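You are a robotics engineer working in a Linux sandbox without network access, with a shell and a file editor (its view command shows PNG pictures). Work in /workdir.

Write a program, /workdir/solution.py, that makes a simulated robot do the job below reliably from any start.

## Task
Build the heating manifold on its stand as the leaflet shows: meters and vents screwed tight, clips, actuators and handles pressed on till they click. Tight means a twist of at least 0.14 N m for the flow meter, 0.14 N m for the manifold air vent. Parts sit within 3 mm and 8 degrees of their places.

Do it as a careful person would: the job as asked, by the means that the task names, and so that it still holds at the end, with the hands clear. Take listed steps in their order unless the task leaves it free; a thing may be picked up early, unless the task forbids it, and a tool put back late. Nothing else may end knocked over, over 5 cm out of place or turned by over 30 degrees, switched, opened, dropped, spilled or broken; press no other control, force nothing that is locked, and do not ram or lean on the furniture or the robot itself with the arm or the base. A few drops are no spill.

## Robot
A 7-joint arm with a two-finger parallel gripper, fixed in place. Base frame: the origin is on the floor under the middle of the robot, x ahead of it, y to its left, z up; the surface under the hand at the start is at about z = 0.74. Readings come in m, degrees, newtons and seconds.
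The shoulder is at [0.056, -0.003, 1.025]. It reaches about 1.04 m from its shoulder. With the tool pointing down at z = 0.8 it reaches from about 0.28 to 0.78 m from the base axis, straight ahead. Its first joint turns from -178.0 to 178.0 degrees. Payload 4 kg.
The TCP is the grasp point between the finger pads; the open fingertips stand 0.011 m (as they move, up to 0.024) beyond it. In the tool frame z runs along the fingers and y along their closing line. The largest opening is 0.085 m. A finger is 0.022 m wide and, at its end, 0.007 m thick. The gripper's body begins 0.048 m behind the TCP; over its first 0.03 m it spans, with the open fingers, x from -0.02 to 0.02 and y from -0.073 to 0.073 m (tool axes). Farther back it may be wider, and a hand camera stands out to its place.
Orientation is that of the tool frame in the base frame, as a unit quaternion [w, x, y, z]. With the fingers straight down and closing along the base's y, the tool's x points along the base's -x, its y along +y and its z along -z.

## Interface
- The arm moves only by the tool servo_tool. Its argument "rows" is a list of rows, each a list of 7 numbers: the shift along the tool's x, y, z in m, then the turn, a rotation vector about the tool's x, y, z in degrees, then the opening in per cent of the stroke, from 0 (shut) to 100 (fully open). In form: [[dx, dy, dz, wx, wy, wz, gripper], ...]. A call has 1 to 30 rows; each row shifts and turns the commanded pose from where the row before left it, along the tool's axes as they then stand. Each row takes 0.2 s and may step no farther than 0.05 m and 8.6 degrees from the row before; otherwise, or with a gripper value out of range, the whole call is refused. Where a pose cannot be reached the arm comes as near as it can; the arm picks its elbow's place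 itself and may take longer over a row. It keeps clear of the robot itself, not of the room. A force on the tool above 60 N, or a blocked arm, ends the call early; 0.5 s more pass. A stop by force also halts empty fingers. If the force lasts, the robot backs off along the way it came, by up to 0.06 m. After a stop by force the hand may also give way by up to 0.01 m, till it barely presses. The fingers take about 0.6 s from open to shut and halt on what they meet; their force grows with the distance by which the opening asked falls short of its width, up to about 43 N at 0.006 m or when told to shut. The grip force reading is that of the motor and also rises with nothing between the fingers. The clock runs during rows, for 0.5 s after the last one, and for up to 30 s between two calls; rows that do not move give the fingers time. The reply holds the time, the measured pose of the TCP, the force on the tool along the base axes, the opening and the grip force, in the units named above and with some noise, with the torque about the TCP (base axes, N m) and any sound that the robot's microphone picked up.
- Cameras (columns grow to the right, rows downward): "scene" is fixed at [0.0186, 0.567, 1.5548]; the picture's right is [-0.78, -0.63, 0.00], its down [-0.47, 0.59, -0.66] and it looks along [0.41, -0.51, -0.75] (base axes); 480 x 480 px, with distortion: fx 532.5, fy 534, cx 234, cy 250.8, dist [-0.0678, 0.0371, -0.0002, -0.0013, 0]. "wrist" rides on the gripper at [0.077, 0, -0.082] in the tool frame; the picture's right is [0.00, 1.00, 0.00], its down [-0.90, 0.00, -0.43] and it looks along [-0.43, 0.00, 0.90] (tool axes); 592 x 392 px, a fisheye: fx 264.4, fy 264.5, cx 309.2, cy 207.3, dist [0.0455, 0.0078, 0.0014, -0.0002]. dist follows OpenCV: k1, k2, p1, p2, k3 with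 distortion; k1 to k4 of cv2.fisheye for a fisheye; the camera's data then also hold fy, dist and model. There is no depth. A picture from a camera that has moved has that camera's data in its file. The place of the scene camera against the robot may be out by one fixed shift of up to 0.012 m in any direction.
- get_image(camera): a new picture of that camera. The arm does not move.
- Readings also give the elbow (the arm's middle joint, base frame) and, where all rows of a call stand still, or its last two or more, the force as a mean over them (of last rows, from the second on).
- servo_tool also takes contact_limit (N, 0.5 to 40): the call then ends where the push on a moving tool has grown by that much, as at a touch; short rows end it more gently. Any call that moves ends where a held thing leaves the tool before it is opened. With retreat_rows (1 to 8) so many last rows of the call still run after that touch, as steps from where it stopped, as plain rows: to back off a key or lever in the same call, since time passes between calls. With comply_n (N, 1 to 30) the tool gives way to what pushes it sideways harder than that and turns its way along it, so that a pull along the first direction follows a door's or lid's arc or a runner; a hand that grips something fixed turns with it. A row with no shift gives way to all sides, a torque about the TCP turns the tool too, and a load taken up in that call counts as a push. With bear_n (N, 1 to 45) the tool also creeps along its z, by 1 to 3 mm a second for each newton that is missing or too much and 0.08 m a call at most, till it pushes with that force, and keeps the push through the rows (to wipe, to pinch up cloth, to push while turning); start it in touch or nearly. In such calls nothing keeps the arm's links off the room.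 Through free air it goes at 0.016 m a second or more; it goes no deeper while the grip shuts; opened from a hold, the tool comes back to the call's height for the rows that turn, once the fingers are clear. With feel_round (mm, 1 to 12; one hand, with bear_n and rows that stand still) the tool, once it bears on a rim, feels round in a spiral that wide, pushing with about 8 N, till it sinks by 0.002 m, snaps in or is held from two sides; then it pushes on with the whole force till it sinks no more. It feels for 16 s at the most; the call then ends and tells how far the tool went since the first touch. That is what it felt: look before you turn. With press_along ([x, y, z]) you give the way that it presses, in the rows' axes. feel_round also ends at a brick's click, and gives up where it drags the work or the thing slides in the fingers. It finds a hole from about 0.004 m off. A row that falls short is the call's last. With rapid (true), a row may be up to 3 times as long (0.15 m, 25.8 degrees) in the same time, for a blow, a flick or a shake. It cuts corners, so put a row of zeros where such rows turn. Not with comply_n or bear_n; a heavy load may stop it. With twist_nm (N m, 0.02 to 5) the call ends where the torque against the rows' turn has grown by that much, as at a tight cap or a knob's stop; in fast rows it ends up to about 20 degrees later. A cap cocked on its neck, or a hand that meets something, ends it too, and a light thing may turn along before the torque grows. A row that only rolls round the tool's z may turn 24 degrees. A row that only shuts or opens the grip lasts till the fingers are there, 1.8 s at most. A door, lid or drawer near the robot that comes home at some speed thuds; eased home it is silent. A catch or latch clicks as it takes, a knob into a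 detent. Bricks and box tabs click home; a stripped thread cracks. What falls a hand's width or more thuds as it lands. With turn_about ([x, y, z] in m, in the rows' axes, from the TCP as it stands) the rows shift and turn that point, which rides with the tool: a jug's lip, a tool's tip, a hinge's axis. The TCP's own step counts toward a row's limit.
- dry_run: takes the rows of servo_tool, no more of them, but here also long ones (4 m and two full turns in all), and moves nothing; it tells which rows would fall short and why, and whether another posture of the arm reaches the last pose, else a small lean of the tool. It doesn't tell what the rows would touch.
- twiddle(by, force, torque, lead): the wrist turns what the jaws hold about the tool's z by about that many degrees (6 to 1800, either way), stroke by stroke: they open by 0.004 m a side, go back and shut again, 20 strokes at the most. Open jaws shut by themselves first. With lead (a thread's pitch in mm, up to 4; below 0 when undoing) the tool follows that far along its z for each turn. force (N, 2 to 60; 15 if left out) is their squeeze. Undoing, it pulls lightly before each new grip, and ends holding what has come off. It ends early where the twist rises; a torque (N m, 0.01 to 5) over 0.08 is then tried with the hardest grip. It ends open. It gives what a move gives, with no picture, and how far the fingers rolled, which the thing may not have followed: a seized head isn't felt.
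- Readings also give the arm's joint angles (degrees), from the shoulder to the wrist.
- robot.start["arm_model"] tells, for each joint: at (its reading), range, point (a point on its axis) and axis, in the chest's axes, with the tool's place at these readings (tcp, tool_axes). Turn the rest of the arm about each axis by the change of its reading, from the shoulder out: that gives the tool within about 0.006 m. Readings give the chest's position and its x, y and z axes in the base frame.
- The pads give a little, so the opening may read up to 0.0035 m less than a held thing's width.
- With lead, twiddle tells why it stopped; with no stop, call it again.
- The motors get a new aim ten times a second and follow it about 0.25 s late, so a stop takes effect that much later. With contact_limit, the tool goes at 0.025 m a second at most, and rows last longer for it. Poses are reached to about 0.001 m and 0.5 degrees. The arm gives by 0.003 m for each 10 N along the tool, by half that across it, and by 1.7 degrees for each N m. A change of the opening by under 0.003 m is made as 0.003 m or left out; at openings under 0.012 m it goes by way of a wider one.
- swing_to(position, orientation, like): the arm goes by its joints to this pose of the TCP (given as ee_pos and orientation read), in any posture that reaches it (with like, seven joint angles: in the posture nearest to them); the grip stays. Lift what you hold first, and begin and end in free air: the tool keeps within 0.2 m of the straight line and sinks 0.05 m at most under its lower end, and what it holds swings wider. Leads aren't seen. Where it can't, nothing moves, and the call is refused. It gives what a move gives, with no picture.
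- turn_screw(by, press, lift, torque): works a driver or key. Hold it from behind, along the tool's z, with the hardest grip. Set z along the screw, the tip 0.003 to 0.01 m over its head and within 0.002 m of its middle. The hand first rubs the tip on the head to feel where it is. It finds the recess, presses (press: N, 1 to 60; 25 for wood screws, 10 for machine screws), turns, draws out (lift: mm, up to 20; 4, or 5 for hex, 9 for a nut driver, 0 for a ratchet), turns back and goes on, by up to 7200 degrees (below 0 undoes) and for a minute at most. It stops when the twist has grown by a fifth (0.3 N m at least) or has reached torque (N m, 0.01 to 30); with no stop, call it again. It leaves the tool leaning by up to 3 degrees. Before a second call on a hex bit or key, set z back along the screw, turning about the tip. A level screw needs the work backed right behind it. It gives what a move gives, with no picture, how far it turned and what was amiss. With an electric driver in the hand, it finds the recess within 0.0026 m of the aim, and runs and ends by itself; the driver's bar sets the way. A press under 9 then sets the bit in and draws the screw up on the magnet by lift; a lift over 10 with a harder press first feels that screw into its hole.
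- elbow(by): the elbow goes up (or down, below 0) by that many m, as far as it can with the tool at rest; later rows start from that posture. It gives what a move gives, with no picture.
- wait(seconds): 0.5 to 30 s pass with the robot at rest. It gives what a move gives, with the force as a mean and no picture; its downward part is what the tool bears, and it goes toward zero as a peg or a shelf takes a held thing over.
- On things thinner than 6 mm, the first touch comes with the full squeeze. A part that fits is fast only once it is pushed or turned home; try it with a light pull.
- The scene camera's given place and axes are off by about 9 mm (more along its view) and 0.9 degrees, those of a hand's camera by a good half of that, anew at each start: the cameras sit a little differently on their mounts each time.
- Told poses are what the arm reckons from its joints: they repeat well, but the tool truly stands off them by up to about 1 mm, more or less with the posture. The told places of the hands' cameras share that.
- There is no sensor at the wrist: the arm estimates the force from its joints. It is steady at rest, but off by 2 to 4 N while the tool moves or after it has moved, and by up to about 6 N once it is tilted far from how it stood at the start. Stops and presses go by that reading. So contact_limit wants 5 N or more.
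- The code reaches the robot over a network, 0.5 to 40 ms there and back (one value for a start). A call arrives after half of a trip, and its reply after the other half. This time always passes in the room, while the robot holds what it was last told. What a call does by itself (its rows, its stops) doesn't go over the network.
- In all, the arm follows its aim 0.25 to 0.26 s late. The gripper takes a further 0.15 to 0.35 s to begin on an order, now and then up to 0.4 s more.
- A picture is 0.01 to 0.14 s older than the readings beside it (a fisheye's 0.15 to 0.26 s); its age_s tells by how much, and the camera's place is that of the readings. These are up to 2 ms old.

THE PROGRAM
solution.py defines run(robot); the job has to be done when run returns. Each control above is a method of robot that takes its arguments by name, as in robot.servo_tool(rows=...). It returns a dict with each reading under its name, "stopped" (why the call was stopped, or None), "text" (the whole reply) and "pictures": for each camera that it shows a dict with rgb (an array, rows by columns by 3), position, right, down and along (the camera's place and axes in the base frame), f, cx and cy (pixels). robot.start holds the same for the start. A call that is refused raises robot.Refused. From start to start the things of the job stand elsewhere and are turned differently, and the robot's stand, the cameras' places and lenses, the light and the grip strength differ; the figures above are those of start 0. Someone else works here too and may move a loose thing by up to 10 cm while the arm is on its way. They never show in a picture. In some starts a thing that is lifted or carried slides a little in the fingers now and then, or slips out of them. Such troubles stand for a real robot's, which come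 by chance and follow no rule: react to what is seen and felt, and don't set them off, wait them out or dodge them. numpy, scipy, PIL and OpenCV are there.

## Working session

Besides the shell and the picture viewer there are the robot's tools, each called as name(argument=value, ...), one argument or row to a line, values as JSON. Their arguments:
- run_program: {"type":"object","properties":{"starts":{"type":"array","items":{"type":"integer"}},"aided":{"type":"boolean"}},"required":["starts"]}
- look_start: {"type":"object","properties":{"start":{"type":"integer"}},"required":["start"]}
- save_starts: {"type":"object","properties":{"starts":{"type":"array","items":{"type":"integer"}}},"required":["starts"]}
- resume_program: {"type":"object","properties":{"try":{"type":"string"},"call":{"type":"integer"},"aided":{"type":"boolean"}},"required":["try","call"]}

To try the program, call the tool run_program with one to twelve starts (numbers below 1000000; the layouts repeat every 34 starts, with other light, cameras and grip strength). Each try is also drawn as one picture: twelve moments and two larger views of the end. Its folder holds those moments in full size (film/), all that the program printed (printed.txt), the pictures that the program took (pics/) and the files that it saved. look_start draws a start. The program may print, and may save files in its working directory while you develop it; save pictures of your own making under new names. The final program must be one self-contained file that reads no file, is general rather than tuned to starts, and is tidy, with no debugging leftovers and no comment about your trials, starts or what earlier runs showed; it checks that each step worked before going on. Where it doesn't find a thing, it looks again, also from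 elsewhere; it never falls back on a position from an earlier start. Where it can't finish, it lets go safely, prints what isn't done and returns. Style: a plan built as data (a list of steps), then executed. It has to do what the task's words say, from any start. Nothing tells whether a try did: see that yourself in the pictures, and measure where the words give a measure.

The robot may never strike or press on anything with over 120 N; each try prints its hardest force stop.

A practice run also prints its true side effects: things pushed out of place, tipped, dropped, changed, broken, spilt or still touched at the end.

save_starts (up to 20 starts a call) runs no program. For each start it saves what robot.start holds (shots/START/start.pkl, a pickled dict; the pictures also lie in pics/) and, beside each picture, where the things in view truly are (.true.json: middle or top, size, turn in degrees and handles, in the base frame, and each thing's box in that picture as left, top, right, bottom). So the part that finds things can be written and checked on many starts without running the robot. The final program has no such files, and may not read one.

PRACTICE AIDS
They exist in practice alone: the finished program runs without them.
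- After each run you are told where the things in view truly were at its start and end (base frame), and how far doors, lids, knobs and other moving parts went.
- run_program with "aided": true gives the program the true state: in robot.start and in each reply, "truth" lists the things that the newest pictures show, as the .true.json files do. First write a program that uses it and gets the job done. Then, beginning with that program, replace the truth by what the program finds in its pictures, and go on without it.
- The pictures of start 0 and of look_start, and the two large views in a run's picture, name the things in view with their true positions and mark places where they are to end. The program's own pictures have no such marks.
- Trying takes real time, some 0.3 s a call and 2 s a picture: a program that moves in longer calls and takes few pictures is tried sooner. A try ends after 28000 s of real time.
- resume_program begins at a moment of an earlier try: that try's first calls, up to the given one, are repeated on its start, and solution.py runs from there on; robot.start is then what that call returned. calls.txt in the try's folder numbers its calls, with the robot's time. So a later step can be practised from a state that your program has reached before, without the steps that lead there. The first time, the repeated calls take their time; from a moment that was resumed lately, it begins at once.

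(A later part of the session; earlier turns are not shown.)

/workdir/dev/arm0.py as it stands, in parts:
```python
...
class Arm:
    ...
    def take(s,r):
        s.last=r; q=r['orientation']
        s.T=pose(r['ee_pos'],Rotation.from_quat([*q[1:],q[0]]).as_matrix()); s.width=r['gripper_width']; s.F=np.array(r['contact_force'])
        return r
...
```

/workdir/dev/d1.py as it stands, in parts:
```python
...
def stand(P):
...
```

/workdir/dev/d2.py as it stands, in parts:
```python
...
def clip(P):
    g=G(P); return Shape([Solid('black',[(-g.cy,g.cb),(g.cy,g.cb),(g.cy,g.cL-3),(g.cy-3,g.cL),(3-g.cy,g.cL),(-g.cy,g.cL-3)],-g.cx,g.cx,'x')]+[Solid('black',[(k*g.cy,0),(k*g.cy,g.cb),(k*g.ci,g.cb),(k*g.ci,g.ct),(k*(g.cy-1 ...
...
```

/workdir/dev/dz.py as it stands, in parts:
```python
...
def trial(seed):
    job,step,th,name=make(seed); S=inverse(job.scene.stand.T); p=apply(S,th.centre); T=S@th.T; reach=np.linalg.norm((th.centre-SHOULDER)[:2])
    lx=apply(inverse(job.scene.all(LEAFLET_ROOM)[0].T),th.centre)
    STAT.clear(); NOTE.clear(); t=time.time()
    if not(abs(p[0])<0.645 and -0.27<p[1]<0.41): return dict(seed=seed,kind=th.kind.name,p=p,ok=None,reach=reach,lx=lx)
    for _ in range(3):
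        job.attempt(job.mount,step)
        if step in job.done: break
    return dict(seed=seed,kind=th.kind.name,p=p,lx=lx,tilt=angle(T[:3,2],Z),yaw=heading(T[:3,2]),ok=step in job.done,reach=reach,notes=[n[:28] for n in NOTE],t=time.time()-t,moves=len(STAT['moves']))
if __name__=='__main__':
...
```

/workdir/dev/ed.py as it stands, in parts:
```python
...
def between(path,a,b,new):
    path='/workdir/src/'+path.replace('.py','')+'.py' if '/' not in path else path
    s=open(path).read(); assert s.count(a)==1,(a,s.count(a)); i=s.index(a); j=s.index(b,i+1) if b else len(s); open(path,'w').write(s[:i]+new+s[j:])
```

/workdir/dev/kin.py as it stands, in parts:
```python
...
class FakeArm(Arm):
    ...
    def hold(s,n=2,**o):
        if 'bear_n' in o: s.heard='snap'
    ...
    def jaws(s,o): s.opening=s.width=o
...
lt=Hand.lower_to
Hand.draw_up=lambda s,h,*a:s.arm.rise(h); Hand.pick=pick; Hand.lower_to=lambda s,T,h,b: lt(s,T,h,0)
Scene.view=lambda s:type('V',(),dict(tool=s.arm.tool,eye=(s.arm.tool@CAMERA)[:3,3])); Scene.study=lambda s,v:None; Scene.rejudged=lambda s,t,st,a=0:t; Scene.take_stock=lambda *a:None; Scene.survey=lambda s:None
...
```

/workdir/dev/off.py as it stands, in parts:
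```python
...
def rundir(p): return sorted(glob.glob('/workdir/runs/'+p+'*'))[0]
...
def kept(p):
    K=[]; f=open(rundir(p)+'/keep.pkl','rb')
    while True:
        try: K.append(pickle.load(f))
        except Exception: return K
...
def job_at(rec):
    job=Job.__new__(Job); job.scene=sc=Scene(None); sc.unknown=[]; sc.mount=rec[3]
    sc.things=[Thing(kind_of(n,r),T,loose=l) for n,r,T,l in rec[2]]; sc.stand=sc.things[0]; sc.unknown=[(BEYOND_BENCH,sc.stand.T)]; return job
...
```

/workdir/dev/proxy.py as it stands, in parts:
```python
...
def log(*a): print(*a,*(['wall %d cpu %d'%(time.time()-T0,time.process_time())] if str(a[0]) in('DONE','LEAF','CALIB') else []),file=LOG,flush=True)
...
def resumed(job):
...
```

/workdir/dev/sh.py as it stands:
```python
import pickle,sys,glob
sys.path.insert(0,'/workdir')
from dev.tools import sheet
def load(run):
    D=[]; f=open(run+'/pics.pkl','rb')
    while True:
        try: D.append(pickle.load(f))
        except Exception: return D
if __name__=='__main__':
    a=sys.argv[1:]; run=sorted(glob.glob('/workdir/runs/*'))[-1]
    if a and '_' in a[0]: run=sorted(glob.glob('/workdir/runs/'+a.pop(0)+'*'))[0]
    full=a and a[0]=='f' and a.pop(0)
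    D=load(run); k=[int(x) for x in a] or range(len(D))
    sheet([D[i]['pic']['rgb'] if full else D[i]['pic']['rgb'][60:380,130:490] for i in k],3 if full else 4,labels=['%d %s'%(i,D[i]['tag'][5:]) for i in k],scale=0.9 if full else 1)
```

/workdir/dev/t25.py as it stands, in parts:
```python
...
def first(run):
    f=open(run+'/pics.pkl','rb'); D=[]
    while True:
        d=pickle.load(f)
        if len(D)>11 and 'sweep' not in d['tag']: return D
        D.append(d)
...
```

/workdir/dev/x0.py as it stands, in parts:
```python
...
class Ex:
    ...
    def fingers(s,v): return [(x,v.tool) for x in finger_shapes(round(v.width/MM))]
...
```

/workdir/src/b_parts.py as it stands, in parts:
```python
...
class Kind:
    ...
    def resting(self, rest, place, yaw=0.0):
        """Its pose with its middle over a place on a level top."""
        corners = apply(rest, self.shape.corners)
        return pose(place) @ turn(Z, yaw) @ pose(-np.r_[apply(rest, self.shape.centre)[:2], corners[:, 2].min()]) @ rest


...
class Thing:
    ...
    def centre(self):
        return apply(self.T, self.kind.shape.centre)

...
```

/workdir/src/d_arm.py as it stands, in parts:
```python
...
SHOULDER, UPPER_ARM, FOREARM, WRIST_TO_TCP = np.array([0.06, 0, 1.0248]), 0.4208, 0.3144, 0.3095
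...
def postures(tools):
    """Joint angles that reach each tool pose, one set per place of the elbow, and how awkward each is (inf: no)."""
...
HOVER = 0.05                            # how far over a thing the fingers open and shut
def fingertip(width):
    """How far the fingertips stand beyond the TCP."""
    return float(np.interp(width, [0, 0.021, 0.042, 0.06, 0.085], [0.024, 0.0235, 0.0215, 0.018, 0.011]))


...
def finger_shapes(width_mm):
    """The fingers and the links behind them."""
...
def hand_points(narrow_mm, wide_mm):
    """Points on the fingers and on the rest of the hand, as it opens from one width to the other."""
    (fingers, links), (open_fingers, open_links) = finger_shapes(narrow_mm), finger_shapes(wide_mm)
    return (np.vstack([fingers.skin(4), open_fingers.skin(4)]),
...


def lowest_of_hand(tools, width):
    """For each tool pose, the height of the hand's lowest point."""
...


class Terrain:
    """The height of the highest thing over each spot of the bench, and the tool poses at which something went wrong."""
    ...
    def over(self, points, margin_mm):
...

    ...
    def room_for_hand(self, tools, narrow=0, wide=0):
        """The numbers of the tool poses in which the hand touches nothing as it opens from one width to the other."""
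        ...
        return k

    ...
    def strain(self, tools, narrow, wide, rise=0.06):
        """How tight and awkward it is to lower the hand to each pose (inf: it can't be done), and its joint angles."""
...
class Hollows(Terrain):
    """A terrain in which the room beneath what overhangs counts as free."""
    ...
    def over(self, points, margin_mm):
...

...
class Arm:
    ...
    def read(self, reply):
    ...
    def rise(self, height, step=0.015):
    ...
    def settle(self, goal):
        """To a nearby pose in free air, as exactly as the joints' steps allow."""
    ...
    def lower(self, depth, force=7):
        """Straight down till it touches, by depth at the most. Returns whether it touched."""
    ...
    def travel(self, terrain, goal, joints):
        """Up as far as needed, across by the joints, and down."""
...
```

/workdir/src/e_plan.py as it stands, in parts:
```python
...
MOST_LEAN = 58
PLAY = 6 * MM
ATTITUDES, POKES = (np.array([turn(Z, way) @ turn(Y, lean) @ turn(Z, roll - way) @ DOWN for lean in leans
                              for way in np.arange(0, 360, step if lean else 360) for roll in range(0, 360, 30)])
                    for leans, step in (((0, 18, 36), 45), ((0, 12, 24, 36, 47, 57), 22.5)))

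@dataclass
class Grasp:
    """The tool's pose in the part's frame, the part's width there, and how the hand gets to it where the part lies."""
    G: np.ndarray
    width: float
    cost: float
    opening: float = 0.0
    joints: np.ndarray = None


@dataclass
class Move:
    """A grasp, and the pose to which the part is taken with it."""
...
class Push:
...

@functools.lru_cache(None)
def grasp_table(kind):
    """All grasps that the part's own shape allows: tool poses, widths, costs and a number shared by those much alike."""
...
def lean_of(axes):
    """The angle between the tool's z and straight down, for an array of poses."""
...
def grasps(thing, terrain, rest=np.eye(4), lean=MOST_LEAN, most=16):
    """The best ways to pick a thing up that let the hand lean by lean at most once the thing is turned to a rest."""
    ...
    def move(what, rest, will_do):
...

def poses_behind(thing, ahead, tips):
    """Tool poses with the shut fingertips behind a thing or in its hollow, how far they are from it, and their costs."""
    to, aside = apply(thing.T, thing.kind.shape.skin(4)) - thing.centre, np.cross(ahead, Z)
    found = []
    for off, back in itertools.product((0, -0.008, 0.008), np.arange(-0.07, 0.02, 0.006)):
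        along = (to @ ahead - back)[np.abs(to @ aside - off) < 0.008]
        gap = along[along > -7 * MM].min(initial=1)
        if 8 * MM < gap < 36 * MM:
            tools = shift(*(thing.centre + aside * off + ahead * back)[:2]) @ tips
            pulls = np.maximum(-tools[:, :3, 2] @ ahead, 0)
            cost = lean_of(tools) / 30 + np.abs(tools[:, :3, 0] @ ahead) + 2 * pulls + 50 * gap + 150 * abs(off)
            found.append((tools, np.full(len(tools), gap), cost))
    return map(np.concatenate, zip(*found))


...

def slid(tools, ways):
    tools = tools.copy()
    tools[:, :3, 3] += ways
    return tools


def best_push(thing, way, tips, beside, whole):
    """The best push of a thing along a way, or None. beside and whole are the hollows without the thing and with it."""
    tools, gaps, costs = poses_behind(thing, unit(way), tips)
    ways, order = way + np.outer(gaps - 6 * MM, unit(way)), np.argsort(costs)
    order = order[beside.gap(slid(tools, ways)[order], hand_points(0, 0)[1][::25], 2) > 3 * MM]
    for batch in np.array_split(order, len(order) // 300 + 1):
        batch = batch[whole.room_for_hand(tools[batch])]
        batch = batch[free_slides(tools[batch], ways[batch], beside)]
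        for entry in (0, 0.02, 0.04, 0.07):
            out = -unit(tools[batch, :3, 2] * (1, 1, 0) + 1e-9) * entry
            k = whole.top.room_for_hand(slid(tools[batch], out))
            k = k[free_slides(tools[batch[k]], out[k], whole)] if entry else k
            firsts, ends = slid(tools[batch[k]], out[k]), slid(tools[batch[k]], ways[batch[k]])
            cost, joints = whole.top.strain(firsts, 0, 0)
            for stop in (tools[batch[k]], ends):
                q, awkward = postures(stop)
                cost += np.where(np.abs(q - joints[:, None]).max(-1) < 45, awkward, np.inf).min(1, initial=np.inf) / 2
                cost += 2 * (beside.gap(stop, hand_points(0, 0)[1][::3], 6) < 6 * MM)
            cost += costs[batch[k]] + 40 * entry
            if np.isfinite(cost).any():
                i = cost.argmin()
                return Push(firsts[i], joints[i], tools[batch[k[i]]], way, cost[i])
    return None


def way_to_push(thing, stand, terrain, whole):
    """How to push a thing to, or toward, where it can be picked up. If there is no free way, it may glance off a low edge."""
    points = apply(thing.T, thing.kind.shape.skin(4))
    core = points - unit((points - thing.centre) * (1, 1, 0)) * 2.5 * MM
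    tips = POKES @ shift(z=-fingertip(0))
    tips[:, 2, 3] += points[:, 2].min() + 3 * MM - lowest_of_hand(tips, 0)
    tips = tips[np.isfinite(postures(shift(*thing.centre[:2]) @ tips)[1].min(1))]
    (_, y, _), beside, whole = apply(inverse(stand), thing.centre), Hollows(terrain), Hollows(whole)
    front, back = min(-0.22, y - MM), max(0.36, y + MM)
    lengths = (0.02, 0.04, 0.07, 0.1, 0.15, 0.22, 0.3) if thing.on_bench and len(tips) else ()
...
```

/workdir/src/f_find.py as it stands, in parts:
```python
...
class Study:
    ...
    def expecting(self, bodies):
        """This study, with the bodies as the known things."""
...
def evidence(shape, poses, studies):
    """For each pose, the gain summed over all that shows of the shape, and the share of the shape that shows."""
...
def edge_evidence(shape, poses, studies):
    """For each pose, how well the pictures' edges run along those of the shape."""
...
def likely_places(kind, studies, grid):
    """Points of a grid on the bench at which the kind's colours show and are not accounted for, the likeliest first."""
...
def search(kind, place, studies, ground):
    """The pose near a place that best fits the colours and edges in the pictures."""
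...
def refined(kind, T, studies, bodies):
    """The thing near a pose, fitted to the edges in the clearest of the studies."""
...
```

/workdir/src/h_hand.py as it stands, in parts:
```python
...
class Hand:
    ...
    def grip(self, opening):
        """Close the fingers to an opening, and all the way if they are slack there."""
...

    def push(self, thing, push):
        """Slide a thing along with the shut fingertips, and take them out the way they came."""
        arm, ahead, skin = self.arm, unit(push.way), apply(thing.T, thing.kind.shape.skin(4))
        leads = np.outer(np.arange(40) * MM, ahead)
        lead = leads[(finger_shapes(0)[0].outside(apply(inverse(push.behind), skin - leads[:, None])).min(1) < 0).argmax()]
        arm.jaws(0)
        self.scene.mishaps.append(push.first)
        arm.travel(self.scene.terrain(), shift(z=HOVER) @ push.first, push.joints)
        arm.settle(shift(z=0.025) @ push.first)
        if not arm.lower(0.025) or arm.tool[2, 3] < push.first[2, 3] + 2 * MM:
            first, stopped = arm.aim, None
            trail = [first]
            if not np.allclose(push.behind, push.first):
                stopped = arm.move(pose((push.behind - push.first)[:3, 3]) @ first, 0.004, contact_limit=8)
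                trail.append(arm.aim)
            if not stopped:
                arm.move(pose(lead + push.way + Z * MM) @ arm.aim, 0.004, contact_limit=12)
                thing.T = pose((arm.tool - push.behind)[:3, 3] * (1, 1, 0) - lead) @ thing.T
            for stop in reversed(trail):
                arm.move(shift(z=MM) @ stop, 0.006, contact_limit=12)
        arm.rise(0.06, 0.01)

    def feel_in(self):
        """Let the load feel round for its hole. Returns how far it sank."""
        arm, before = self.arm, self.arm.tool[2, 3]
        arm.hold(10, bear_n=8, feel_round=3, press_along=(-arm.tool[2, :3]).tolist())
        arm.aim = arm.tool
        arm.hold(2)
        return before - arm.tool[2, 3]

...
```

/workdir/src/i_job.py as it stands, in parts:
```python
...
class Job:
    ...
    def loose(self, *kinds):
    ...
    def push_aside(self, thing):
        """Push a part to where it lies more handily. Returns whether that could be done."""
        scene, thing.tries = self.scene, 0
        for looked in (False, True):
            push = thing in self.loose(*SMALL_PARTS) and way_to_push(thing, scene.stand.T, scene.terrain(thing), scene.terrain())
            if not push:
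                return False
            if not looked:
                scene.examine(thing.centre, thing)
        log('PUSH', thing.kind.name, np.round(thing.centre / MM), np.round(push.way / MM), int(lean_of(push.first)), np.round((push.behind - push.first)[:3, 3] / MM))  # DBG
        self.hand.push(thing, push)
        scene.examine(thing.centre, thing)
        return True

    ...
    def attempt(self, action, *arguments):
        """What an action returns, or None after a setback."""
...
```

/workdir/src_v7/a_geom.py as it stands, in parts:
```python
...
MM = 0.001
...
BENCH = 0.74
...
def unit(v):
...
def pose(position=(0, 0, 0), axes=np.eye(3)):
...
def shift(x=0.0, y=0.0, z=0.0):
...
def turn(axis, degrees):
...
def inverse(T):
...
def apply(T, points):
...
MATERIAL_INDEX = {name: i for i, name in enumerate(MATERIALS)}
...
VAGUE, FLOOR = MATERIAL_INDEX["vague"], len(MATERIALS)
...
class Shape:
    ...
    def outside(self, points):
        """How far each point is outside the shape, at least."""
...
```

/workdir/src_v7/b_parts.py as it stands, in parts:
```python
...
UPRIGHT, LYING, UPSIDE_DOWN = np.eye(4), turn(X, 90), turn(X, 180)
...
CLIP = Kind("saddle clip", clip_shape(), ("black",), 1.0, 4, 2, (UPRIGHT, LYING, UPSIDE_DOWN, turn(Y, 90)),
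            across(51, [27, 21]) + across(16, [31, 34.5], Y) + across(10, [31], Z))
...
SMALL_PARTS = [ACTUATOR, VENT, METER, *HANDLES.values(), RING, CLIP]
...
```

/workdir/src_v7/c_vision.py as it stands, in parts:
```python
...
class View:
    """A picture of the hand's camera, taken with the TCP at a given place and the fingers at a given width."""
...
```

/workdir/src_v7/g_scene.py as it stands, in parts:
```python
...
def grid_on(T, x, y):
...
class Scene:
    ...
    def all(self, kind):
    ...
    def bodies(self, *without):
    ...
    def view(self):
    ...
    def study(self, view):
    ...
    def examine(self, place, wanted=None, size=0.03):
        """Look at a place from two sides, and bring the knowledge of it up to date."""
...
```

```bash
cd /workdir; cat > tmp/e.py <<'E'
from dev.ed import *
s=open('/workdir/src/e_plan.py').read()
s=s[:s.index('def poses_behind(thing, ahead, tips):')]+'''def slid(tools, ways):
    tools = tools.copy()
    tools[:, :3, 3] += ways
    return tools


def free_slides(tools, ways, opening, hollows):
    """The numbers of the tool poses from which the hand may slide, each along its way."""
    k = np.arange(len(tools))
    for share in (1, 0.5, 0.25, 0.75, 0.125, 0.375, 0.625, 0.875):
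        k = k[hollows.room_for_hand(slid(tools[k], ways[k] * share), opening, opening)]
    return k


class Shover:
    """Finds how to slide a thing over the bench, pushed by the shut fingertips or pinched in any way between them."""

    def __init__(self, thing, terrain, whole):
        self.thing, self.beside, self.whole = thing, Hollows(terrain), Hollows(whole)
        self.points = apply(thing.T, thing.kind.shape.skin(4))
        tips = shift(*thing.centre[:2]) @ POKES @ shift(z=-fingertip(0))
        tips[:, 2, 3] += self.points[:, 2].min() + 3 * MM - lowest_of_hand(tips, 0)
        self.tips = tips[np.isfinite(postures(tips)[1].min(1))]

    def behind(self, way):
        """Tool poses with the shut fingertips behind the thing or in its hollow, their ways, and their costs."""
        to, ahead, aside, found = self.points - self.thing.centre, unit(way), np.cross(unit(way), Z), []
        for off, back in itertools.product((0, -0.008, 0.008), np.arange(-0.07, 0.02, 0.006)):
            along = (to @ ahead - back)[np.abs(to @ aside - off) < 0.008]
            gap = along[along > -7 * MM].min(initial=1)
            if 8 * MM < gap < 36 * MM:
                tools = slid(self.tips, aside * off + ahead * back)
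                cost = np.abs(tools[:, :3, 0] @ ahead) + 2 * np.maximum(-tools[:, :3, 2] @ ahead, 0) + 50 * gap + 150 * abs(off)
                found.append((tools, np.tile(way + ahead * (gap - 6 * MM), (len(tools), 1)), cost))
        return map(np.concatenate, zip(*found))

    def around(self, way):
        """As behind, with the thing between the fingers."""
        level = self.tips[np.abs(self.tips[:, 2, 1]) < 0.2]
        offs = np.array(list(itertools.product((0, -7, 7, -14, 14), (0, -5, 5)))) * MM
        tools = np.concatenate([slid(level, level[:, :3, :2] @ off * (1, 1, 0)) for off in offs])
        return tools, np.tile(way, (len(tools), 1)), 1.5 + 100 * np.abs(offs).sum(1).repeat(len(level))

    def best(self, way, opening):
        """The best shove along a way with an opening of the fingers, or None."""
        tools, ways, costs = self.around(way) if opening else self.behind(way)
        costs, body = costs + lean_of(tools) / 30, hand_points(round(opening / MM), round(opening / MM))[1]
        order = np.argsort(costs)
        order = order[(self.beside.top if opening else self.beside).gap(slid(tools, ways)[order], body[::25], 2) > 3 * MM]
        for batch in np.array_split(order, len(order) // 300 + 1):
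            batch = batch[self.whole.room_for_hand(tools[batch], opening, opening)]
            batch = batch[free_slides(tools[batch], ways[batch], opening, self.beside)]
            if opening:
                batch = batch[np.isfinite(self.beside.top.strain(slid(tools[batch], ways[batch]), opening, opening)[0])]
            for entry in (0, 0.02, 0.04, 0.07):
                out = -unit(tools[batch, :3, 2] * (1, 1, 0) + 1e-9) * entry
                k = self.whole.top.room_for_hand(slid(tools[batch], out), opening, opening)
                k = k[free_slides(tools[batch[k]], out[k], opening, self.whole)] if entry else k
                firsts, k = slid(tools[batch[k]], out[k]), batch[k]
                cost, joints = self.whole.top.strain(firsts, opening, opening)
                for stop in (tools[k], slid(tools[k], ways[k])):
                    q, awkward = postures(stop)
                    cost += np.where(np.abs(q - joints[:, None]).max(-1) < 45, awkward, np.inf).min(1, initial=np.inf) / 2
                    cost += 2 * (self.beside.gap(stop, body[::3], 6) < 6 * MM)
                cost += costs[k] + 40 * entry
                if np.isfinite(cost).any():
                    i = cost.argmin()
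                    return Shove(firsts[i], joints[i], tools[k[i]], opening, way, cost[i])
        return None

    def toward_room(self, stand):
        """The shortest shove to, or toward, where the thing can be picked up. If need be, it may glance off a low edge."""
        thing, terrain = self.thing, self.beside.top
        core = self.points - unit((self.points - thing.centre) * (1, 1, 0)) * 2.5 * MM
        core = core[self.beside.over(core, 2) > -2.5 * MM]
        y = apply(inverse(stand), thing.centre)[1]
        front, back = min(-0.22, y - MM), max(0.36, y + MM)
        lengths = (0.02, 0.04, 0.07, 0.1, 0.15, 0.22, 0.3) if len(core) and len(self.tips) else ()
        for edge, length in itertools.product((2.5 * MM, 12.5 * MM), lengths):
            found = []
            for direction in range(0, 360, 30):
                way = apply(turn(Z, direction), stand[:3, 0] * length)
                path = np.array([pose(way * share) for share in np.linspace(0.05, 1, 20)])
                there = Thing(thing.kind, path[-1] @ thing.T)
                x, y, _ = apply(inverse(stand), there.centre)
                if abs(x) < 0.58 and front < y < back and self.beside.gap(path, core, 0).min() > -edge:
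                    picks = grasps(there, terrain, there.T, most=4)
                    shoves = (self.best(unit(way) * min(length, 0.1 if opening else 0.07), opening) for opening in SHOVE_OPENINGS)
                    if len(picks) == 4 and (shove := next(filter(None, shoves), None)):
                        found.append((shove.cost + picks[-1].cost, shove))
            if found:
                return min(found, key=lambda pair: pair[0])[1]
        return None
'''
open('/workdir/src/e_plan.py','w').write(s)
between('e_plan','@dataclass\nclass Push:','@functools.lru_cache(None)\ndef grasp_table','''@dataclass
class Shove:
    """Where the hand comes down and in which posture, where it slides to get at a part, its opening, and the part's way."""
    first: np.ndarray
    joints: np.ndarray
    at_part: np.ndarray
    opening: float
    way: np.ndarray
    cost: float


''')
sub('e_plan','PLAY = 6 * MM\n','PLAY = 6 * MM\nSHOVE_OPENINGS = 0, 0.036, 0.05, 0.064, 0.078\n')
between('h_hand','    def push(self, thing, push):','    def feel_in(self):','''    def shove(self, thing, shove):
        """Slide a thing over the bench."""
        arm = self.arm
        arm.jaws(0)
        self.scene.mishaps.append(shove.first)
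        arm.travel(self.scene.terrain(), shift(z=HOVER) @ shove.first, shove.joints)
        arm.jaws(shove.opening)
        arm.settle(shift(z=0.025) @ shove.first)
        if not arm.lower(0.025) or arm.tool[2, 3] < shove.first[2, 3] + 2 * MM:
            trail, entry = [arm.aim], (shove.at_part - shove.first)[:3, 3]
            if not (entry.any() and arm.move(pose(entry) @ arm.aim, 0.004, contact_limit=8)):
                trail = (self.drag if shove.opening else self.push)(thing, shove, trail)
            for stop in reversed(trail):
                arm.move(shift(z=MM) @ stop, 0.006, contact_limit=12)
        arm.rise(0.06, 0.01)

    def push(self, thing, shove, trail):
        """Push a thing along with the shut fingertips. Returns the poses by which these came, to go back by."""
        arm, start, skin = self.arm, self.arm.aim, apply(thing.T, thing.kind.shape.skin(4))
        leads = np.outer(np.arange(40) * MM, unit(shove.way))
        lead = leads[(finger_shapes(0)[0].outside(apply(inverse(shove.at_part), skin - leads[:, None])).min(1) < 0).argmax()]
        arm.move(pose(lead + shove.way + Z * MM) @ start, 0.004, contact_limit=12)
        thing.T = pose((arm.tool - start)[:3, 3] * (1, 1, 0) - lead) @ thing.T
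        return trail + [start]

    def drag(self, thing, shove, trail):
        """Pinch a thing, draw it along and let go. Returns the poses to go back by: none, unless the pinch was empty."""
        arm, start = self.arm, self.arm.aim
        self.grip(0)
        if arm.width > 2 * MM:
            self.grip(max(arm.width - 2 * MM, 0))
            with contextlib.suppress(Setback):
                arm.move(pose(shove.way + Z * MM) @ start, 0.004, contact_limit=12)
            thing.T, trail = pose((arm.tool - start)[:3, 3] * (1, 1, 0)) @ thing.T, []
        arm.jaws(shove.opening)
        arm.hold(2)
        return trail

''')
sub('i_job','''            push = thing in self.loose(*SMALL_PARTS) and way_to_push(thing, scene.stand.T, scene.terrain(thing), scene.terrain())
            if not push:
''','''            movable = thing in self.loose(*SMALL_PARTS) and thing.on_bench
            shove = movable and Shover(thing, scene.terrain(thing), scene.terrain()).toward_room(scene.stand.T)
            if not shove:
''')
sub('i_job','''np.round(push.way / MM), int(lean_of(push.first)), np.round((push.behind - push.first)[:3, 3] / MM))''','''shove.opening, np.round(shove.way / MM), int(lean_of(shove.first)), np.round((shove.at_part - shove.first)[:3, 3] / MM))''')
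sub('i_job','self.hand.push(thing, push)','self.hand.shove(thing, shove)')
s=open('/workdir/dev/kin.py').read()
if 'Hand.grip' not in s: open('/workdir/dev/kin.py','w').write(s.replace("Hand.draw_up=","Hand.grip=lambda s,o:None; Hand.draw_up="))
s=open('/workdir/dev/dz.py').read()
open('/workdir/dev/dz.py','w').write(s.replace("notes=[n[:28] for n in NOTE]","notes=[n[:28] if n[0]!='P' else 'PUSH'+n.split(']')[1].split()[0] for n in NOTE]"))
E
./py -m tmp.e; time ./py -m dev.dz z0 s 39 179 200 211 7 26 63 65
```

```text
39 True blue handle [-142  105    7] leaf [-218  -78] tilt 90 yaw -120 reach 0.70 4s {'PUSH0.078': 1}
179 True flow meter [-11 178  11] leaf [-86  -8] tilt 96 yaw 6 reach 0.76 7s {'PUSH0.064': 1}
200 False blue handle [-26 111   7] leaf [ -26 -109] tilt 90 yaw 153 reach 0.69 44s {'PUSH0.05': 1, 'no blue handle can b': 3}
211 True saddle clip [211 221   8] leaf [204   8] tilt 89 yaw -1 reach 0.75 4s {'PUSH0.05': 1}
7 True saddle clip [154  27  18] leaf [ 197 -141] tilt 179 yaw 34 reach 0.57 8s {'ASIDE': 2, 'PUSH0.036': 1}
26 True blue handle [ 223 -239    7] leaf [ 214 -440] tilt 90 yaw -162 reach 0.18 3s {'PUSH0': 2}
63 True flow meter [-171  -25   10] leaf [-151 -235] tilt 96 yaw 62 reach 0.50 5s {'PUSH0': 1}
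65 False lock ring [19 16 17] leaf [   8 -193] tilt 0 yaw -126 reach 0.50 34s {'no lock ring can be ': 3}
8 Counter({True: 6, False: 2}) pushed 7
real	1m53.723s
user	1m52.191s
sys	0m0.432s
```

```bash
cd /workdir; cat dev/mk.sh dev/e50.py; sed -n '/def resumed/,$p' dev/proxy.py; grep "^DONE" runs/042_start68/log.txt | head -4
```

```text
#!/bin/bash
# mk.sh [devfile] | mk.sh RUNPREFIX NDONE
cd /workdir
if [ -n "$2" ]; then cat src/[a-z]_*.py dev/proxy.py > solution.py; echo "RESUME=('$1',$2)" >> solution.py
else cat src/[a-z]_*.py dev/proxy.py ${1:+dev/$1.py} > solution.py; fi
(cd tmp; python3 -c "import sys; sys.path.insert(0,'..'); import solution")

# ---- experiment: drop each bar once on its way
del PLAN[1:]
_carry,_swing=Hand.carry,Arm.swing; DROPPED=[]; ARMED=[]
def carry(s,T,joints,height):
    if s.load.thing.kind in BARS.values() and s.load.thing.kind not in DROPPED: DROPPED.append(s.load.thing.kind); ARMED.append(np.random.default_rng(int(abs(T[:3,3].sum())*1e6)).uniform(0.1,0.8))
    return _carry(s,T,joints,height)
def swing(s,goal,joints,splits=2):
    if ARMED:
        f=ARMED.pop(); q=s.joints+f*(joints-s.joints); _swing(s,tool_and_forearm(q[None])[0][0],q)
        log('INJECT',round(f,2),np.round(s.tool[:3,3]/MM)); s.jaws(0.045); s.hold(4); s.jaws(0); s.hold(3); raise Setback('injected')
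    return _swing(s,goal,joints,splits)
Hand.carry,Arm.swing=carry,swing
TRIES=2
def resumed(job):
    if not RESUME[0]: return False
    import glob
    f=open(sorted(glob.glob('/workdir/runs/'+RESUME[0]+'*'))[0]+'/keep.pkl','rb')
    while True:
        rec=pickle.load(f)
        if rec[1]=='scene' and len(rec[4])==RESUME[1]: break
    kinds=[STAND,LEAFLET_ROOM,*BARS.values(),*FITTINGS,*SMALL_PARTS]; sc=job.scene; sc.unknown=[]; sc.mount=rec[3]
    sc.things=[Thing(min([k for k in kinds if k.name==n],key=lambda k:abs(k.shape.radius-r)),T,loose=l) for n,r,T,l in rec[2]]; sc.stand=sc.things[0]; sc.unknown=[(BEYOND_BENCH,sc.stand.T)]
    job.done={STEPS[i]:sc.things[j] for i,j in rec[4].items()}; job.arm.robot.n=rec[5]
    return True

_build=Job.build
def build(job):
    if resumed(job):
        job.scene.survey=lambda:None
    _build(job)
Job.build=build
DONE flow bar 1 resume 136 wall 392 cpu 53
DONE return bar 0 resume 175 wall 470 cpu 61
DONE saddle clip 2 resume 316 wall 664 cpu 71
DONE saddle clip 3 resume 488 wall 828 cpu 79
```

```bash
cd /workdir; cat > dev/e51.py <<'E'

# ---- experiment: shoves of all sorts
RESUME=('042_start68',2)
def build(job):
    resumed(job); sc=job.scene; rng=np.random.default_rng(1); n=0
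    parts=sorted(job.loose(*SMALL_PARTS),key=lambda t:t.kind.name)
    for thing in parts+parts[::3]:
        if thing not in sc.things or np.linalg.norm((thing.centre-SHOULDER)[:2])>0.72: continue
        def one():
            global n
            sc.examine(thing.centre,thing)
            if thing not in sc.things: return
            sh=Shover(thing,sc.terrain(thing),sc.terrain()); drag=rng.uniform()<0.6
            sh.tips=sh.tips[rng.uniform(size=len(sh.tips))<0.15]
            if not drag or rng.uniform()<0.4: sh.tips=sh.tips[lean_of(sh.tips)>30]
            for d in rng.permutation(12)*30:
                way=apply(turn(Z,d),X*0.05); there=apply(inverse(sc.stand.T),thing.centre+way)
                if not(abs(there[0])<0.52 and -0.2<there[1]<0.2) or sh.beside.gap(np.array([pose(way*s) for s in (.3,.6,1,1.4)]),sh.points,4).min()<-2*MM: continue
                s=next(filter(None,(sh.best(way,o) for o in (SHOVE_OPENINGS[1:] if drag else [0]))),None)
                if s:
                    if lean_of(s.first)>30:
                        out=-unit(s.at_part[:3,2]*(1,1,0))*0.03
                        if len(free_slides(s.at_part[None],out[None],s.opening,sh.whole)) and np.isfinite(sh.whole.top.strain((pose(out)@s.at_part)[None],s.opening,s.opening)[0][0]): s.first=pose(out)@s.at_part
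                    before=thing.centre; job.hand.shove(thing,s); guess=thing.centre; kind=thing.kind
                    sc.examine(thing.centre,thing); now=min(sc.all(kind),key=lambda t:np.linalg.norm(t.centre-guess))
                    log('SHOVE',kind.name,s.opening,int(lean_of(s.first)),int(np.linalg.norm((s.first-s.at_part)[:3,3])/MM),'way',np.round(way/MM),'guess',np.round((guess-before)/MM),'got',np.round((now.centre-before)/MM),now is thing)
                    return
        job.attempt(one)
Job.build=build
E
dev/mk.sh e51
```

```text
(no output)
```

resume_program(
  try="042_start68",
  call=175,
  aided=true,
)

```text
start 68: the program ran to its end; ended at 1220 s after 508 calls; force stops 0; side effects: none; picture: runs/043_start68/film.png
truly, at the start (base frame, m): flow bar middle [0.426, -0.024, 0.782], turned 178.0 degrees; return bar middle [0.405, -0.152, 0.781], turned -25.0 degrees; red lock ring middle [0.3, 0.334, 0.747], turned 1.0 degrees; red lock ring middle [0.74, 0.237, 0.747], turned 74.0 degrees; red lock ring middle [0.57, 0.089, 0.747], turned -113.0 degrees; saddle clip middle [0.646, 0.038, 0.748], turned -9.0 degrees; saddle clip middle [0.42, 0.423, 0.748], turned 11.0 degrees; saddle clip middle [0.384, -0.561, 0.748], turned -99.0 degrees; saddle clip middle [0.619, -0.229, 0.748], turned -56.0 degrees; flow meter middle [0.633, 0.295, 0.751], turned -34.0 degrees; valve actuator middle [0.583, -0.462, 0.76], turned -91.0 degrees; flow meter middle [0.435, 0.19, 0.751], turned 133.0 degrees; valve actuator middle [0.649, -0.051, 0.76], turned 122.0 degrees; flow meter middle [0.551, 0.362, 0.751], turned 102.0 degrees; valve actuator middle [0.317, -0.404, 0.76], turned 136.0 degrees; manifold air vent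 middle [0.518, 0.16, 0.754], turned 153.0 degrees
truly, at the end (base frame, m): flow bar middle [0.57, -0.044, 0.857], turned -90.0 degrees; return bar middle [0.48, -0.044, 0.802], turned -90.0 degrees; red lock ring middle [0.33, 0.335, 0.747], turned -10.0 degrees; red lock ring middle [0.74, 0.237, 0.747], turned 74.0 degrees; red lock ring middle [0.476, 0.23, 0.747], turned -96.0 degrees; saddle clip middle [0.642, -0.003, 0.748], turned -32.0 degrees; saddle clip middle [0.374, 0.44, 0.748], turned 28.0 degrees; saddle clip middle [0.344, -0.559, 0.748], turned -77.0 degrees; saddle clip middle [0.559, -0.231, 0.748], turned -29.0 degrees; flow meter middle [0.682, 0.295, 0.751], turned -32.0 degrees; valve actuator middle [0.486, -0.483, 0.76], turned -5.0 degrees; flow meter middle [0.47, 0.166, 0.751], turned 142.0 degrees; valve actuator middle [0.636, -0.121, 0.76], turned -148.0 degrees; flow meter middle [0.6, 0.362, 0.751], turned 90.0 degrees; valve actuator middle [0.339, -0.448, 0.76], turned -147.0 degrees; manifold air vent middle [0.457, 0.114, 0.755], turned -141.0 degrees
Not done: saddle clip, saddle clip, saddle clip, saddle clip, blue handle, red handle, flow meter, flow meter, flow meter, lock ring, lock ring, lock ring, air vent, air vent, actuator, actuator, actuator
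```

```bash
cd /workdir; grep "^SHOVE\|SETBACK" runs/043_start68/log.txt | cut -c1-170; grep -c . runs/043_start68/log.txt; grep "<drag\|<push" runs/043_start68/log.txt | grep -v "hold" | cut -c1-150 | head -30
```

```text
SHOVE actuator 0.064 0 0 way [ 25. -43.   0.] guess [ 25. -43.   0.] got [ 23. -45.   0.] True
SHOVE actuator 0 35 29 way [ 25. -43.   0.] guess [ 26. -44.   0.] got [ 22. -44.  -0.] True
SHOVE air vent 0.05 35 0 way [-43. -25.   0.] guess [-43. -23.   0.] got [-61. -46.   0.] False
SHOVE air vent 0.036 46 29 way [50.  0.  0.] guess [49. -0.  0.] got [46.  0.  0.] True
SHOVE flow meter 0 35 0 way [ 43. -25.   0.] guess [ 44. -25.   0.] got [ 34. -24.   0.] False
SHOVE flow meter 0.036 35 0 way [50.  0.  0.] guess [50.  0.  0.] got [50. -0. -0.] True
SHOVE flow meter 0.036 0 0 way [50.  0.  0.] guess [49. -0.  0.] got [49. -0. -0.] True
SHOVE lock ring 0 36 29 way [43. 25.  0.] guess [42. 26.  0.] got [31.  1.  0.] False
SHOVE lock ring 0.036 11 0 way [-50.   0.   0.] guess [-49.  -1.   0.] got [-49.  -0.   0.] True
SHOVE red handle 0.036 11 0 way [-25.  43.   0.] guess [-25.  44.   0.] got [-29.  45.   0.] True
SHOVE saddle clip 0.05 36 0 way [-43.  25.   0.] guess [-41.  24.   0.] got [ 226. -386.   -0.] False
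SHOVE saddle clip 0 36 29 way [-43.  25.   0.] guess [-42.  26.   0.] got [-40.   2.   0.] False
SHOVE saddle clip 0.05 24 0 way [ -0. -50.   0.] guess [  1. -50.   0.] got [ -4. -41.   0.] False
SHOVE saddle clip 0.05 46 0 way [-50.   0.   0.] guess [-50.  -0.   0.] got [-59.  -2.   0.] False
SHOVE actuator 0 35 29 way [-25. -43.   0.] guess [-25. -42.   0.] got [-37. -24.   0.] False
SHOVE red handle 0 35 0 way [ 25. -43.   0.] guess [ 25. -43.   0.] got [ 18. -41.   0.] True
607
195 servo order<move<drag 342.3 [674.  -94.4 769. ] F [0.7, 0.1, 0.1] w 0.0504 17.4
228 servo order<move<push 409.8 [ 311.  -420.3  770.1] F [0.5, 2.4, 0.0] w 0.0 33.4
267 servo order<move<drag 479.3 [469.8 149.4 770.9] F [-0.1, 1.7, -1.6] w 0.0296 16.1
299 servo order<move<drag 543.0 [412.  281.5 769.4] F [-1.0, 0.5, -1.0] w 0.0288 18.6
327 servo order<move<push 589.8 [468.3 183.8 771.3] F [-3.6, 0.4, 0.1] w 0.0 34.1
352 servo order<move<drag 634.4 [598.4 362.3 770. ] F [0.1, 1.1, 0.1] w 0.0141 17.9
378 servo order<move<drag 683.3 [686.3 300.6 768. ] F [-0.7, 1.7, -0.1] w 0.0275 17.2
406 servo order<move<push 731.4 [312.2 357.7 771.6] F [-0.6, 2.3, 0.6] w 0.0 32.8
437 servo order<move<drag 788.6 [472.3 225.5 770. ] F [2.2, 1.2, 0.7] w 0.0235 17.6
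465 servo order<move<drag 839.0 [ 442.5 -321.8  770.3] F [1.1, -0.2, 1.4] w 0.0176 16.5
494 servo order<move<drag 883.7 [373.  460.6 773.4] F [3.4, -1.9, 5.2] w 0.0105 17.9
521 servo order<move<push 933.1 [ 383.7 -543.7  772.3] F [-1.2, 0.9, -0.7] w 0.0 28.3
558 servo order<move<drag 1000.9 [655.1 -13.2 771.6] F [-1.1, 1.5, -1.3] w 0.0101 17.1
598 servo order<move<drag 1065.6 [ 571.7 -240.   768.4] F [0.9, 0.1, 1.8] w 0.0101 17.4
641 servo order<move<push 1146.4 [659.5 -88.1 769.6] F [-0.9, 1.6, 0.2] w 0.0 32.9
671 servo order<move<push 1201.5 [ 459.6 -335.5  771. ] F [-1.8, 2.0, 1.9] w 0.0 33.4
```

```bash
cd /workdir; grep -n -B22 "got \[ 226" runs/043_start68/log.txt | grep -v "servo\|swing" | cut -c1-170
```

```text
404-501 PIC 45 view<look_at<look_round
406-504 PIC 46 view<look_at<look_round
407-  recheck holder  0.75 1.54 [-0.1  0.5  0. ]
408-  recheck saddle clip * 0.01 1.64 [-1.  -3.1 -0. ]
409-  recheck lock ring  1.11 2.06 [-0.3 -0.2 -0. ]
410-  FIND saddle clip 1 [(0.04, 247, 244, 762)]
411:SHOVE saddle clip 0.05 36 0 way [-43.  25.   0.] guess [-41.  24.   0.] got [ 226. -386.   -0.] False
```

```bash
cd /workdir; ./py dev/sh.py 043_start68 f 43 44 45 46
```

```text
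(no output)
```

View /workdir/tmp/m.png

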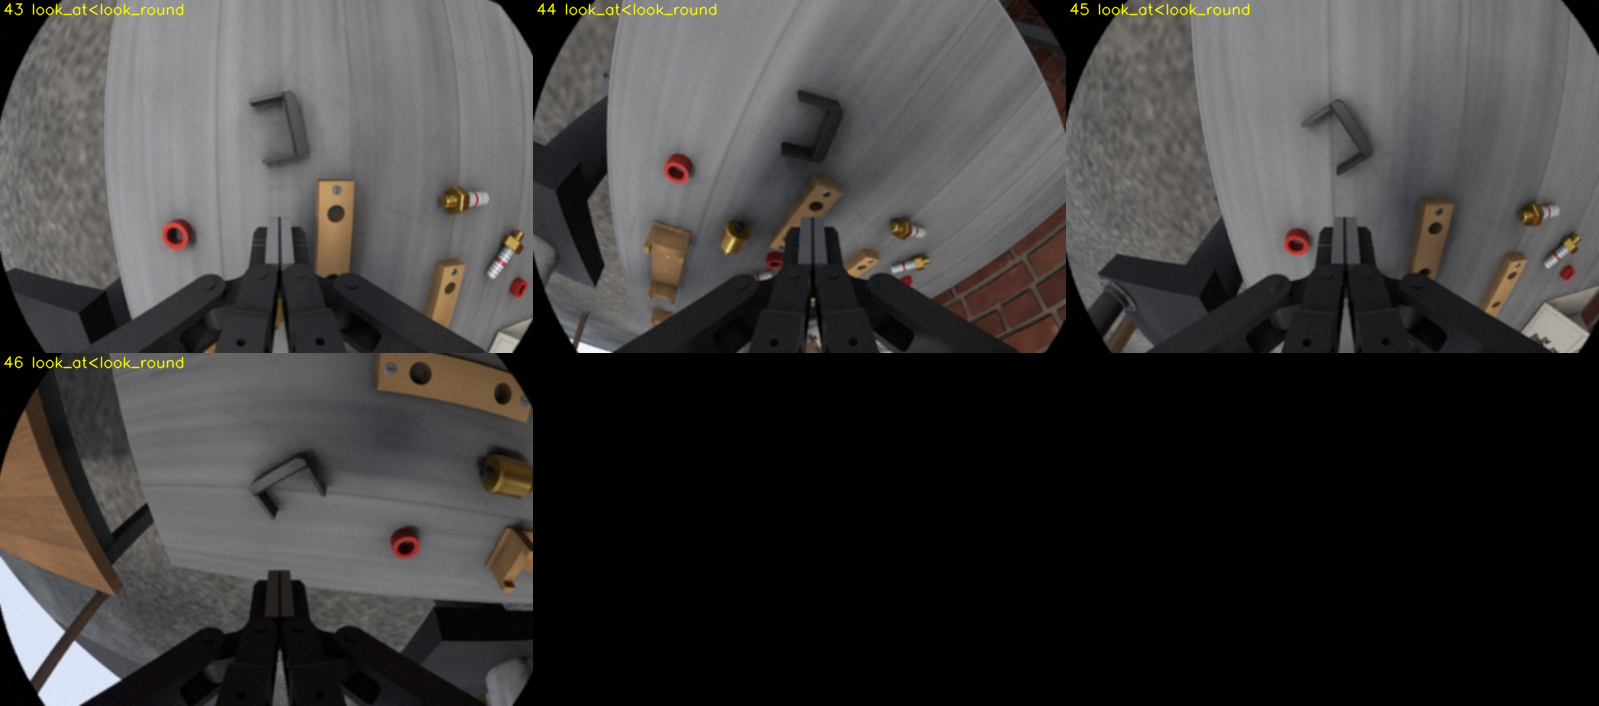

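```bash
cd /workdir; cat > tmp/q4.py <<'E'
from dev.off import *
K=[k for k in kept('042_start68') if k[1]=='scene' and len(k[4])==2]; job=job_at(K[0]); sc=job.scene; D=load(rundir('043_start68'))
tr=[t for t in D[45]['truth'] if 'clip' in t['name']]; print([(t['centre'],t.get('turn')) for t in tr])
c=np.array([0.374,0.44,0.748]); sc.things=[t for t in sc.things if not(t.kind is CLIP and np.linalg.norm(t.centre-c)<0.08)]
S=[sc.study(View(d['pic'],d['p'],d['w'],sc.mount)).expecting(sc.bodies()) for d in D[45:47]]
grid=grid_on(shift(0.378,0.447,BENCH),(-.2,.2),(-.2,.2))
for p in itertools.islice(likely_places(CLIP,S,grid),12): print(np.round(p/MM),end=' ')
T=search(CLIP,np.r_[c[:2],BENCH],S,Terrain([])); th=refined(CLIP,T,S,sc.bodies()); print(th.centre,th.sure,th.seen)
for yaw in range(0,360,10):
    T=CLIP.resting(LYING,np.r_[c[:2],BENCH],yaw); t=refined(CLIP,T,S,sc.bodies())
    if t.sure>0.1: print(yaw,t.centre,round(t.sure,2),evidence(CLIP.shape,t.T[None],S),edge_evidence(CLIP.shape,t.T[None],S))
import cv2
ims=[]
for s in S:
    own=s.likeness[MATERIAL_INDEX['black']].take(s.entry).reshape(392,592); kn=s.known.reshape(392,592); vg=s.likeness[VAGUE].take(s.entry).reshape(392,592)
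    ims.append(np.hstack([s.view.rgb,np.dstack([np.uint8(np.clip(128+40*(own-kn),0,255))]*3),np.dstack([np.uint8(np.clip(255+80*(own-vg),0,255))]*3)]))
cv2.imwrite('tmp/m.png',np.vstack(ims)[:,:,::-1])
E
./py -m tmp.q4; grep -n "MATERIAL" -A16 src/a_geom.py | head -40
```

```text
[([0.646, 0.038, 0.748], None), ([0.374, 0.44, 0.748], None), ([0.384, -0.561, 0.748], None), ([0.619, -0.229, 0.748], None)]
[262. 267. 740.] [318. 643. 740.] [226. 247. 740.] [334. 603. 740.] [226. 287. 740.] [394. 423. 740.] [370. 455. 740.] [422. 291. 740.] [186. 247. 740.] [462. 643. 740.] [190. 303. 740.] [222. 327. 740.] [0.37 0.44 0.75] 1.0767865729708863 1.68779456615448
100 [0.37 0.44 0.75] 1.09 (array([0.53]), array([1.69])) [1.69]
110 [0.37 0.44 0.75] 1.08 (array([0.49]), array([1.69])) [1.7]
120 [0.37 0.44 0.75] 1.08 (array([0.49]), array([1.69])) [1.7]
130 [0.37 0.44 0.75] 1.08 (array([0.49]), array([1.69])) [1.7]
140 [0.37 0.44 0.75] 1.08 (array([0.51]), array([1.69])) [1.69]
75:MATERIALS = {
76-    "bench": (0, 0, -0.06, 0.013, 0.005, 0.15),
77-    "steel": (0.02, 0.011, -0.22, 0.055, 0.009, 0.4),
78-    "white": (0.005, 0.002, 0.48, 0.02, 0.005, 0.27),
79-    "paper": (0.02, 0.005, 0.55, 0.025, 0.006, 0.28),
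80-    "grey": (0.001, 0.003, -0.15, 0.018, 0.005, 0.34),
81-    "shade": (0.008, 0.004, -0.4, 0.018, 0.005, 0.22),
82-    "black": (0.011, 0.006, -0.85, 0.018, 0.005, 0.4),
83-    "wood": (0.18, 0.083, -0.04, 0.034, 0.007, 0.28),
84-    "brass": (0.23, 0.076, -0.3, 0.09, 0.014, 0.42),
85-    "red": (0.3, 0.285, -0.36, 0.14, 0.012, 0.27),
86-    "blue": (-0.23, -0.06, -0.28, 0.1, 0.012, 0.25),
87-    "hole": (0.22, 0.09, -0.85, 0.1, 0.014, 0.5),
88-    "vague": (np.nan,) * 6,
89-}
90:MATERIAL_INDEX = {name: i for i, name in enumerate(MATERIALS)}
91:MATERIAL_LOOKS = np.array(list(MATERIALS.values()))
92:VAGUE, FLOOR = MATERIAL_INDEX["vague"], len(MATERIALS)
93-
94-
95-class Solid:
96-    """A convex prism or frustum, given in mm: an outline swept from low to high along an axis."""
97-
98-    def __init__(self, material, outline, low, high, axis="z", taper=1.0):
99-        outline = np.array(outline, float)
100-        n, middle = len(outline), outline.mean(0)
101-        ends = [np.c_[outline, np.full(n, low)], np.c_[middle + (outline - middle) * taper, np.full(n, high)]]
102:        self.material = MATERIAL_INDEX[material]
103-        self.corners = v = np.vstack(ends)[:, {"x": [2, 0, 1], "y": [0, 2, 1], "z": [0, 1, 2]}[axis]] * MM
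104-        i = np.arange(n)
105-        j = (i + 1) % n
106-        along = np.eye(3)["xyz".index(axis)]
107-        normals = unit(np.vstack([np.cross(v[j] - v[i], v[i + n] - v[i]), along, along]))
108-        anchors = v[np.r_[i, 0, n]]
109-        self.normals = normals * np.sign(((anchors - v.mean(0)) * normals).sum(1))[:, None]
110-        self.offsets = (self.normals * anchors).sum(1)
111-        self.edges = v[np.r_[np.c_[i, j], np.c_[i + n, j + n], np.c_[j, j + n]]]
112-        self.sides = self.normals[np.r_[np.c_[i, i * 0 + n], np.c_[i, i * 0 + n + 1], np.c_[i, j]]]
113-        self.centre = v.mean(0)
114-        self.radius = np.linalg.norm(v - self.centre, axis=1).max()
```

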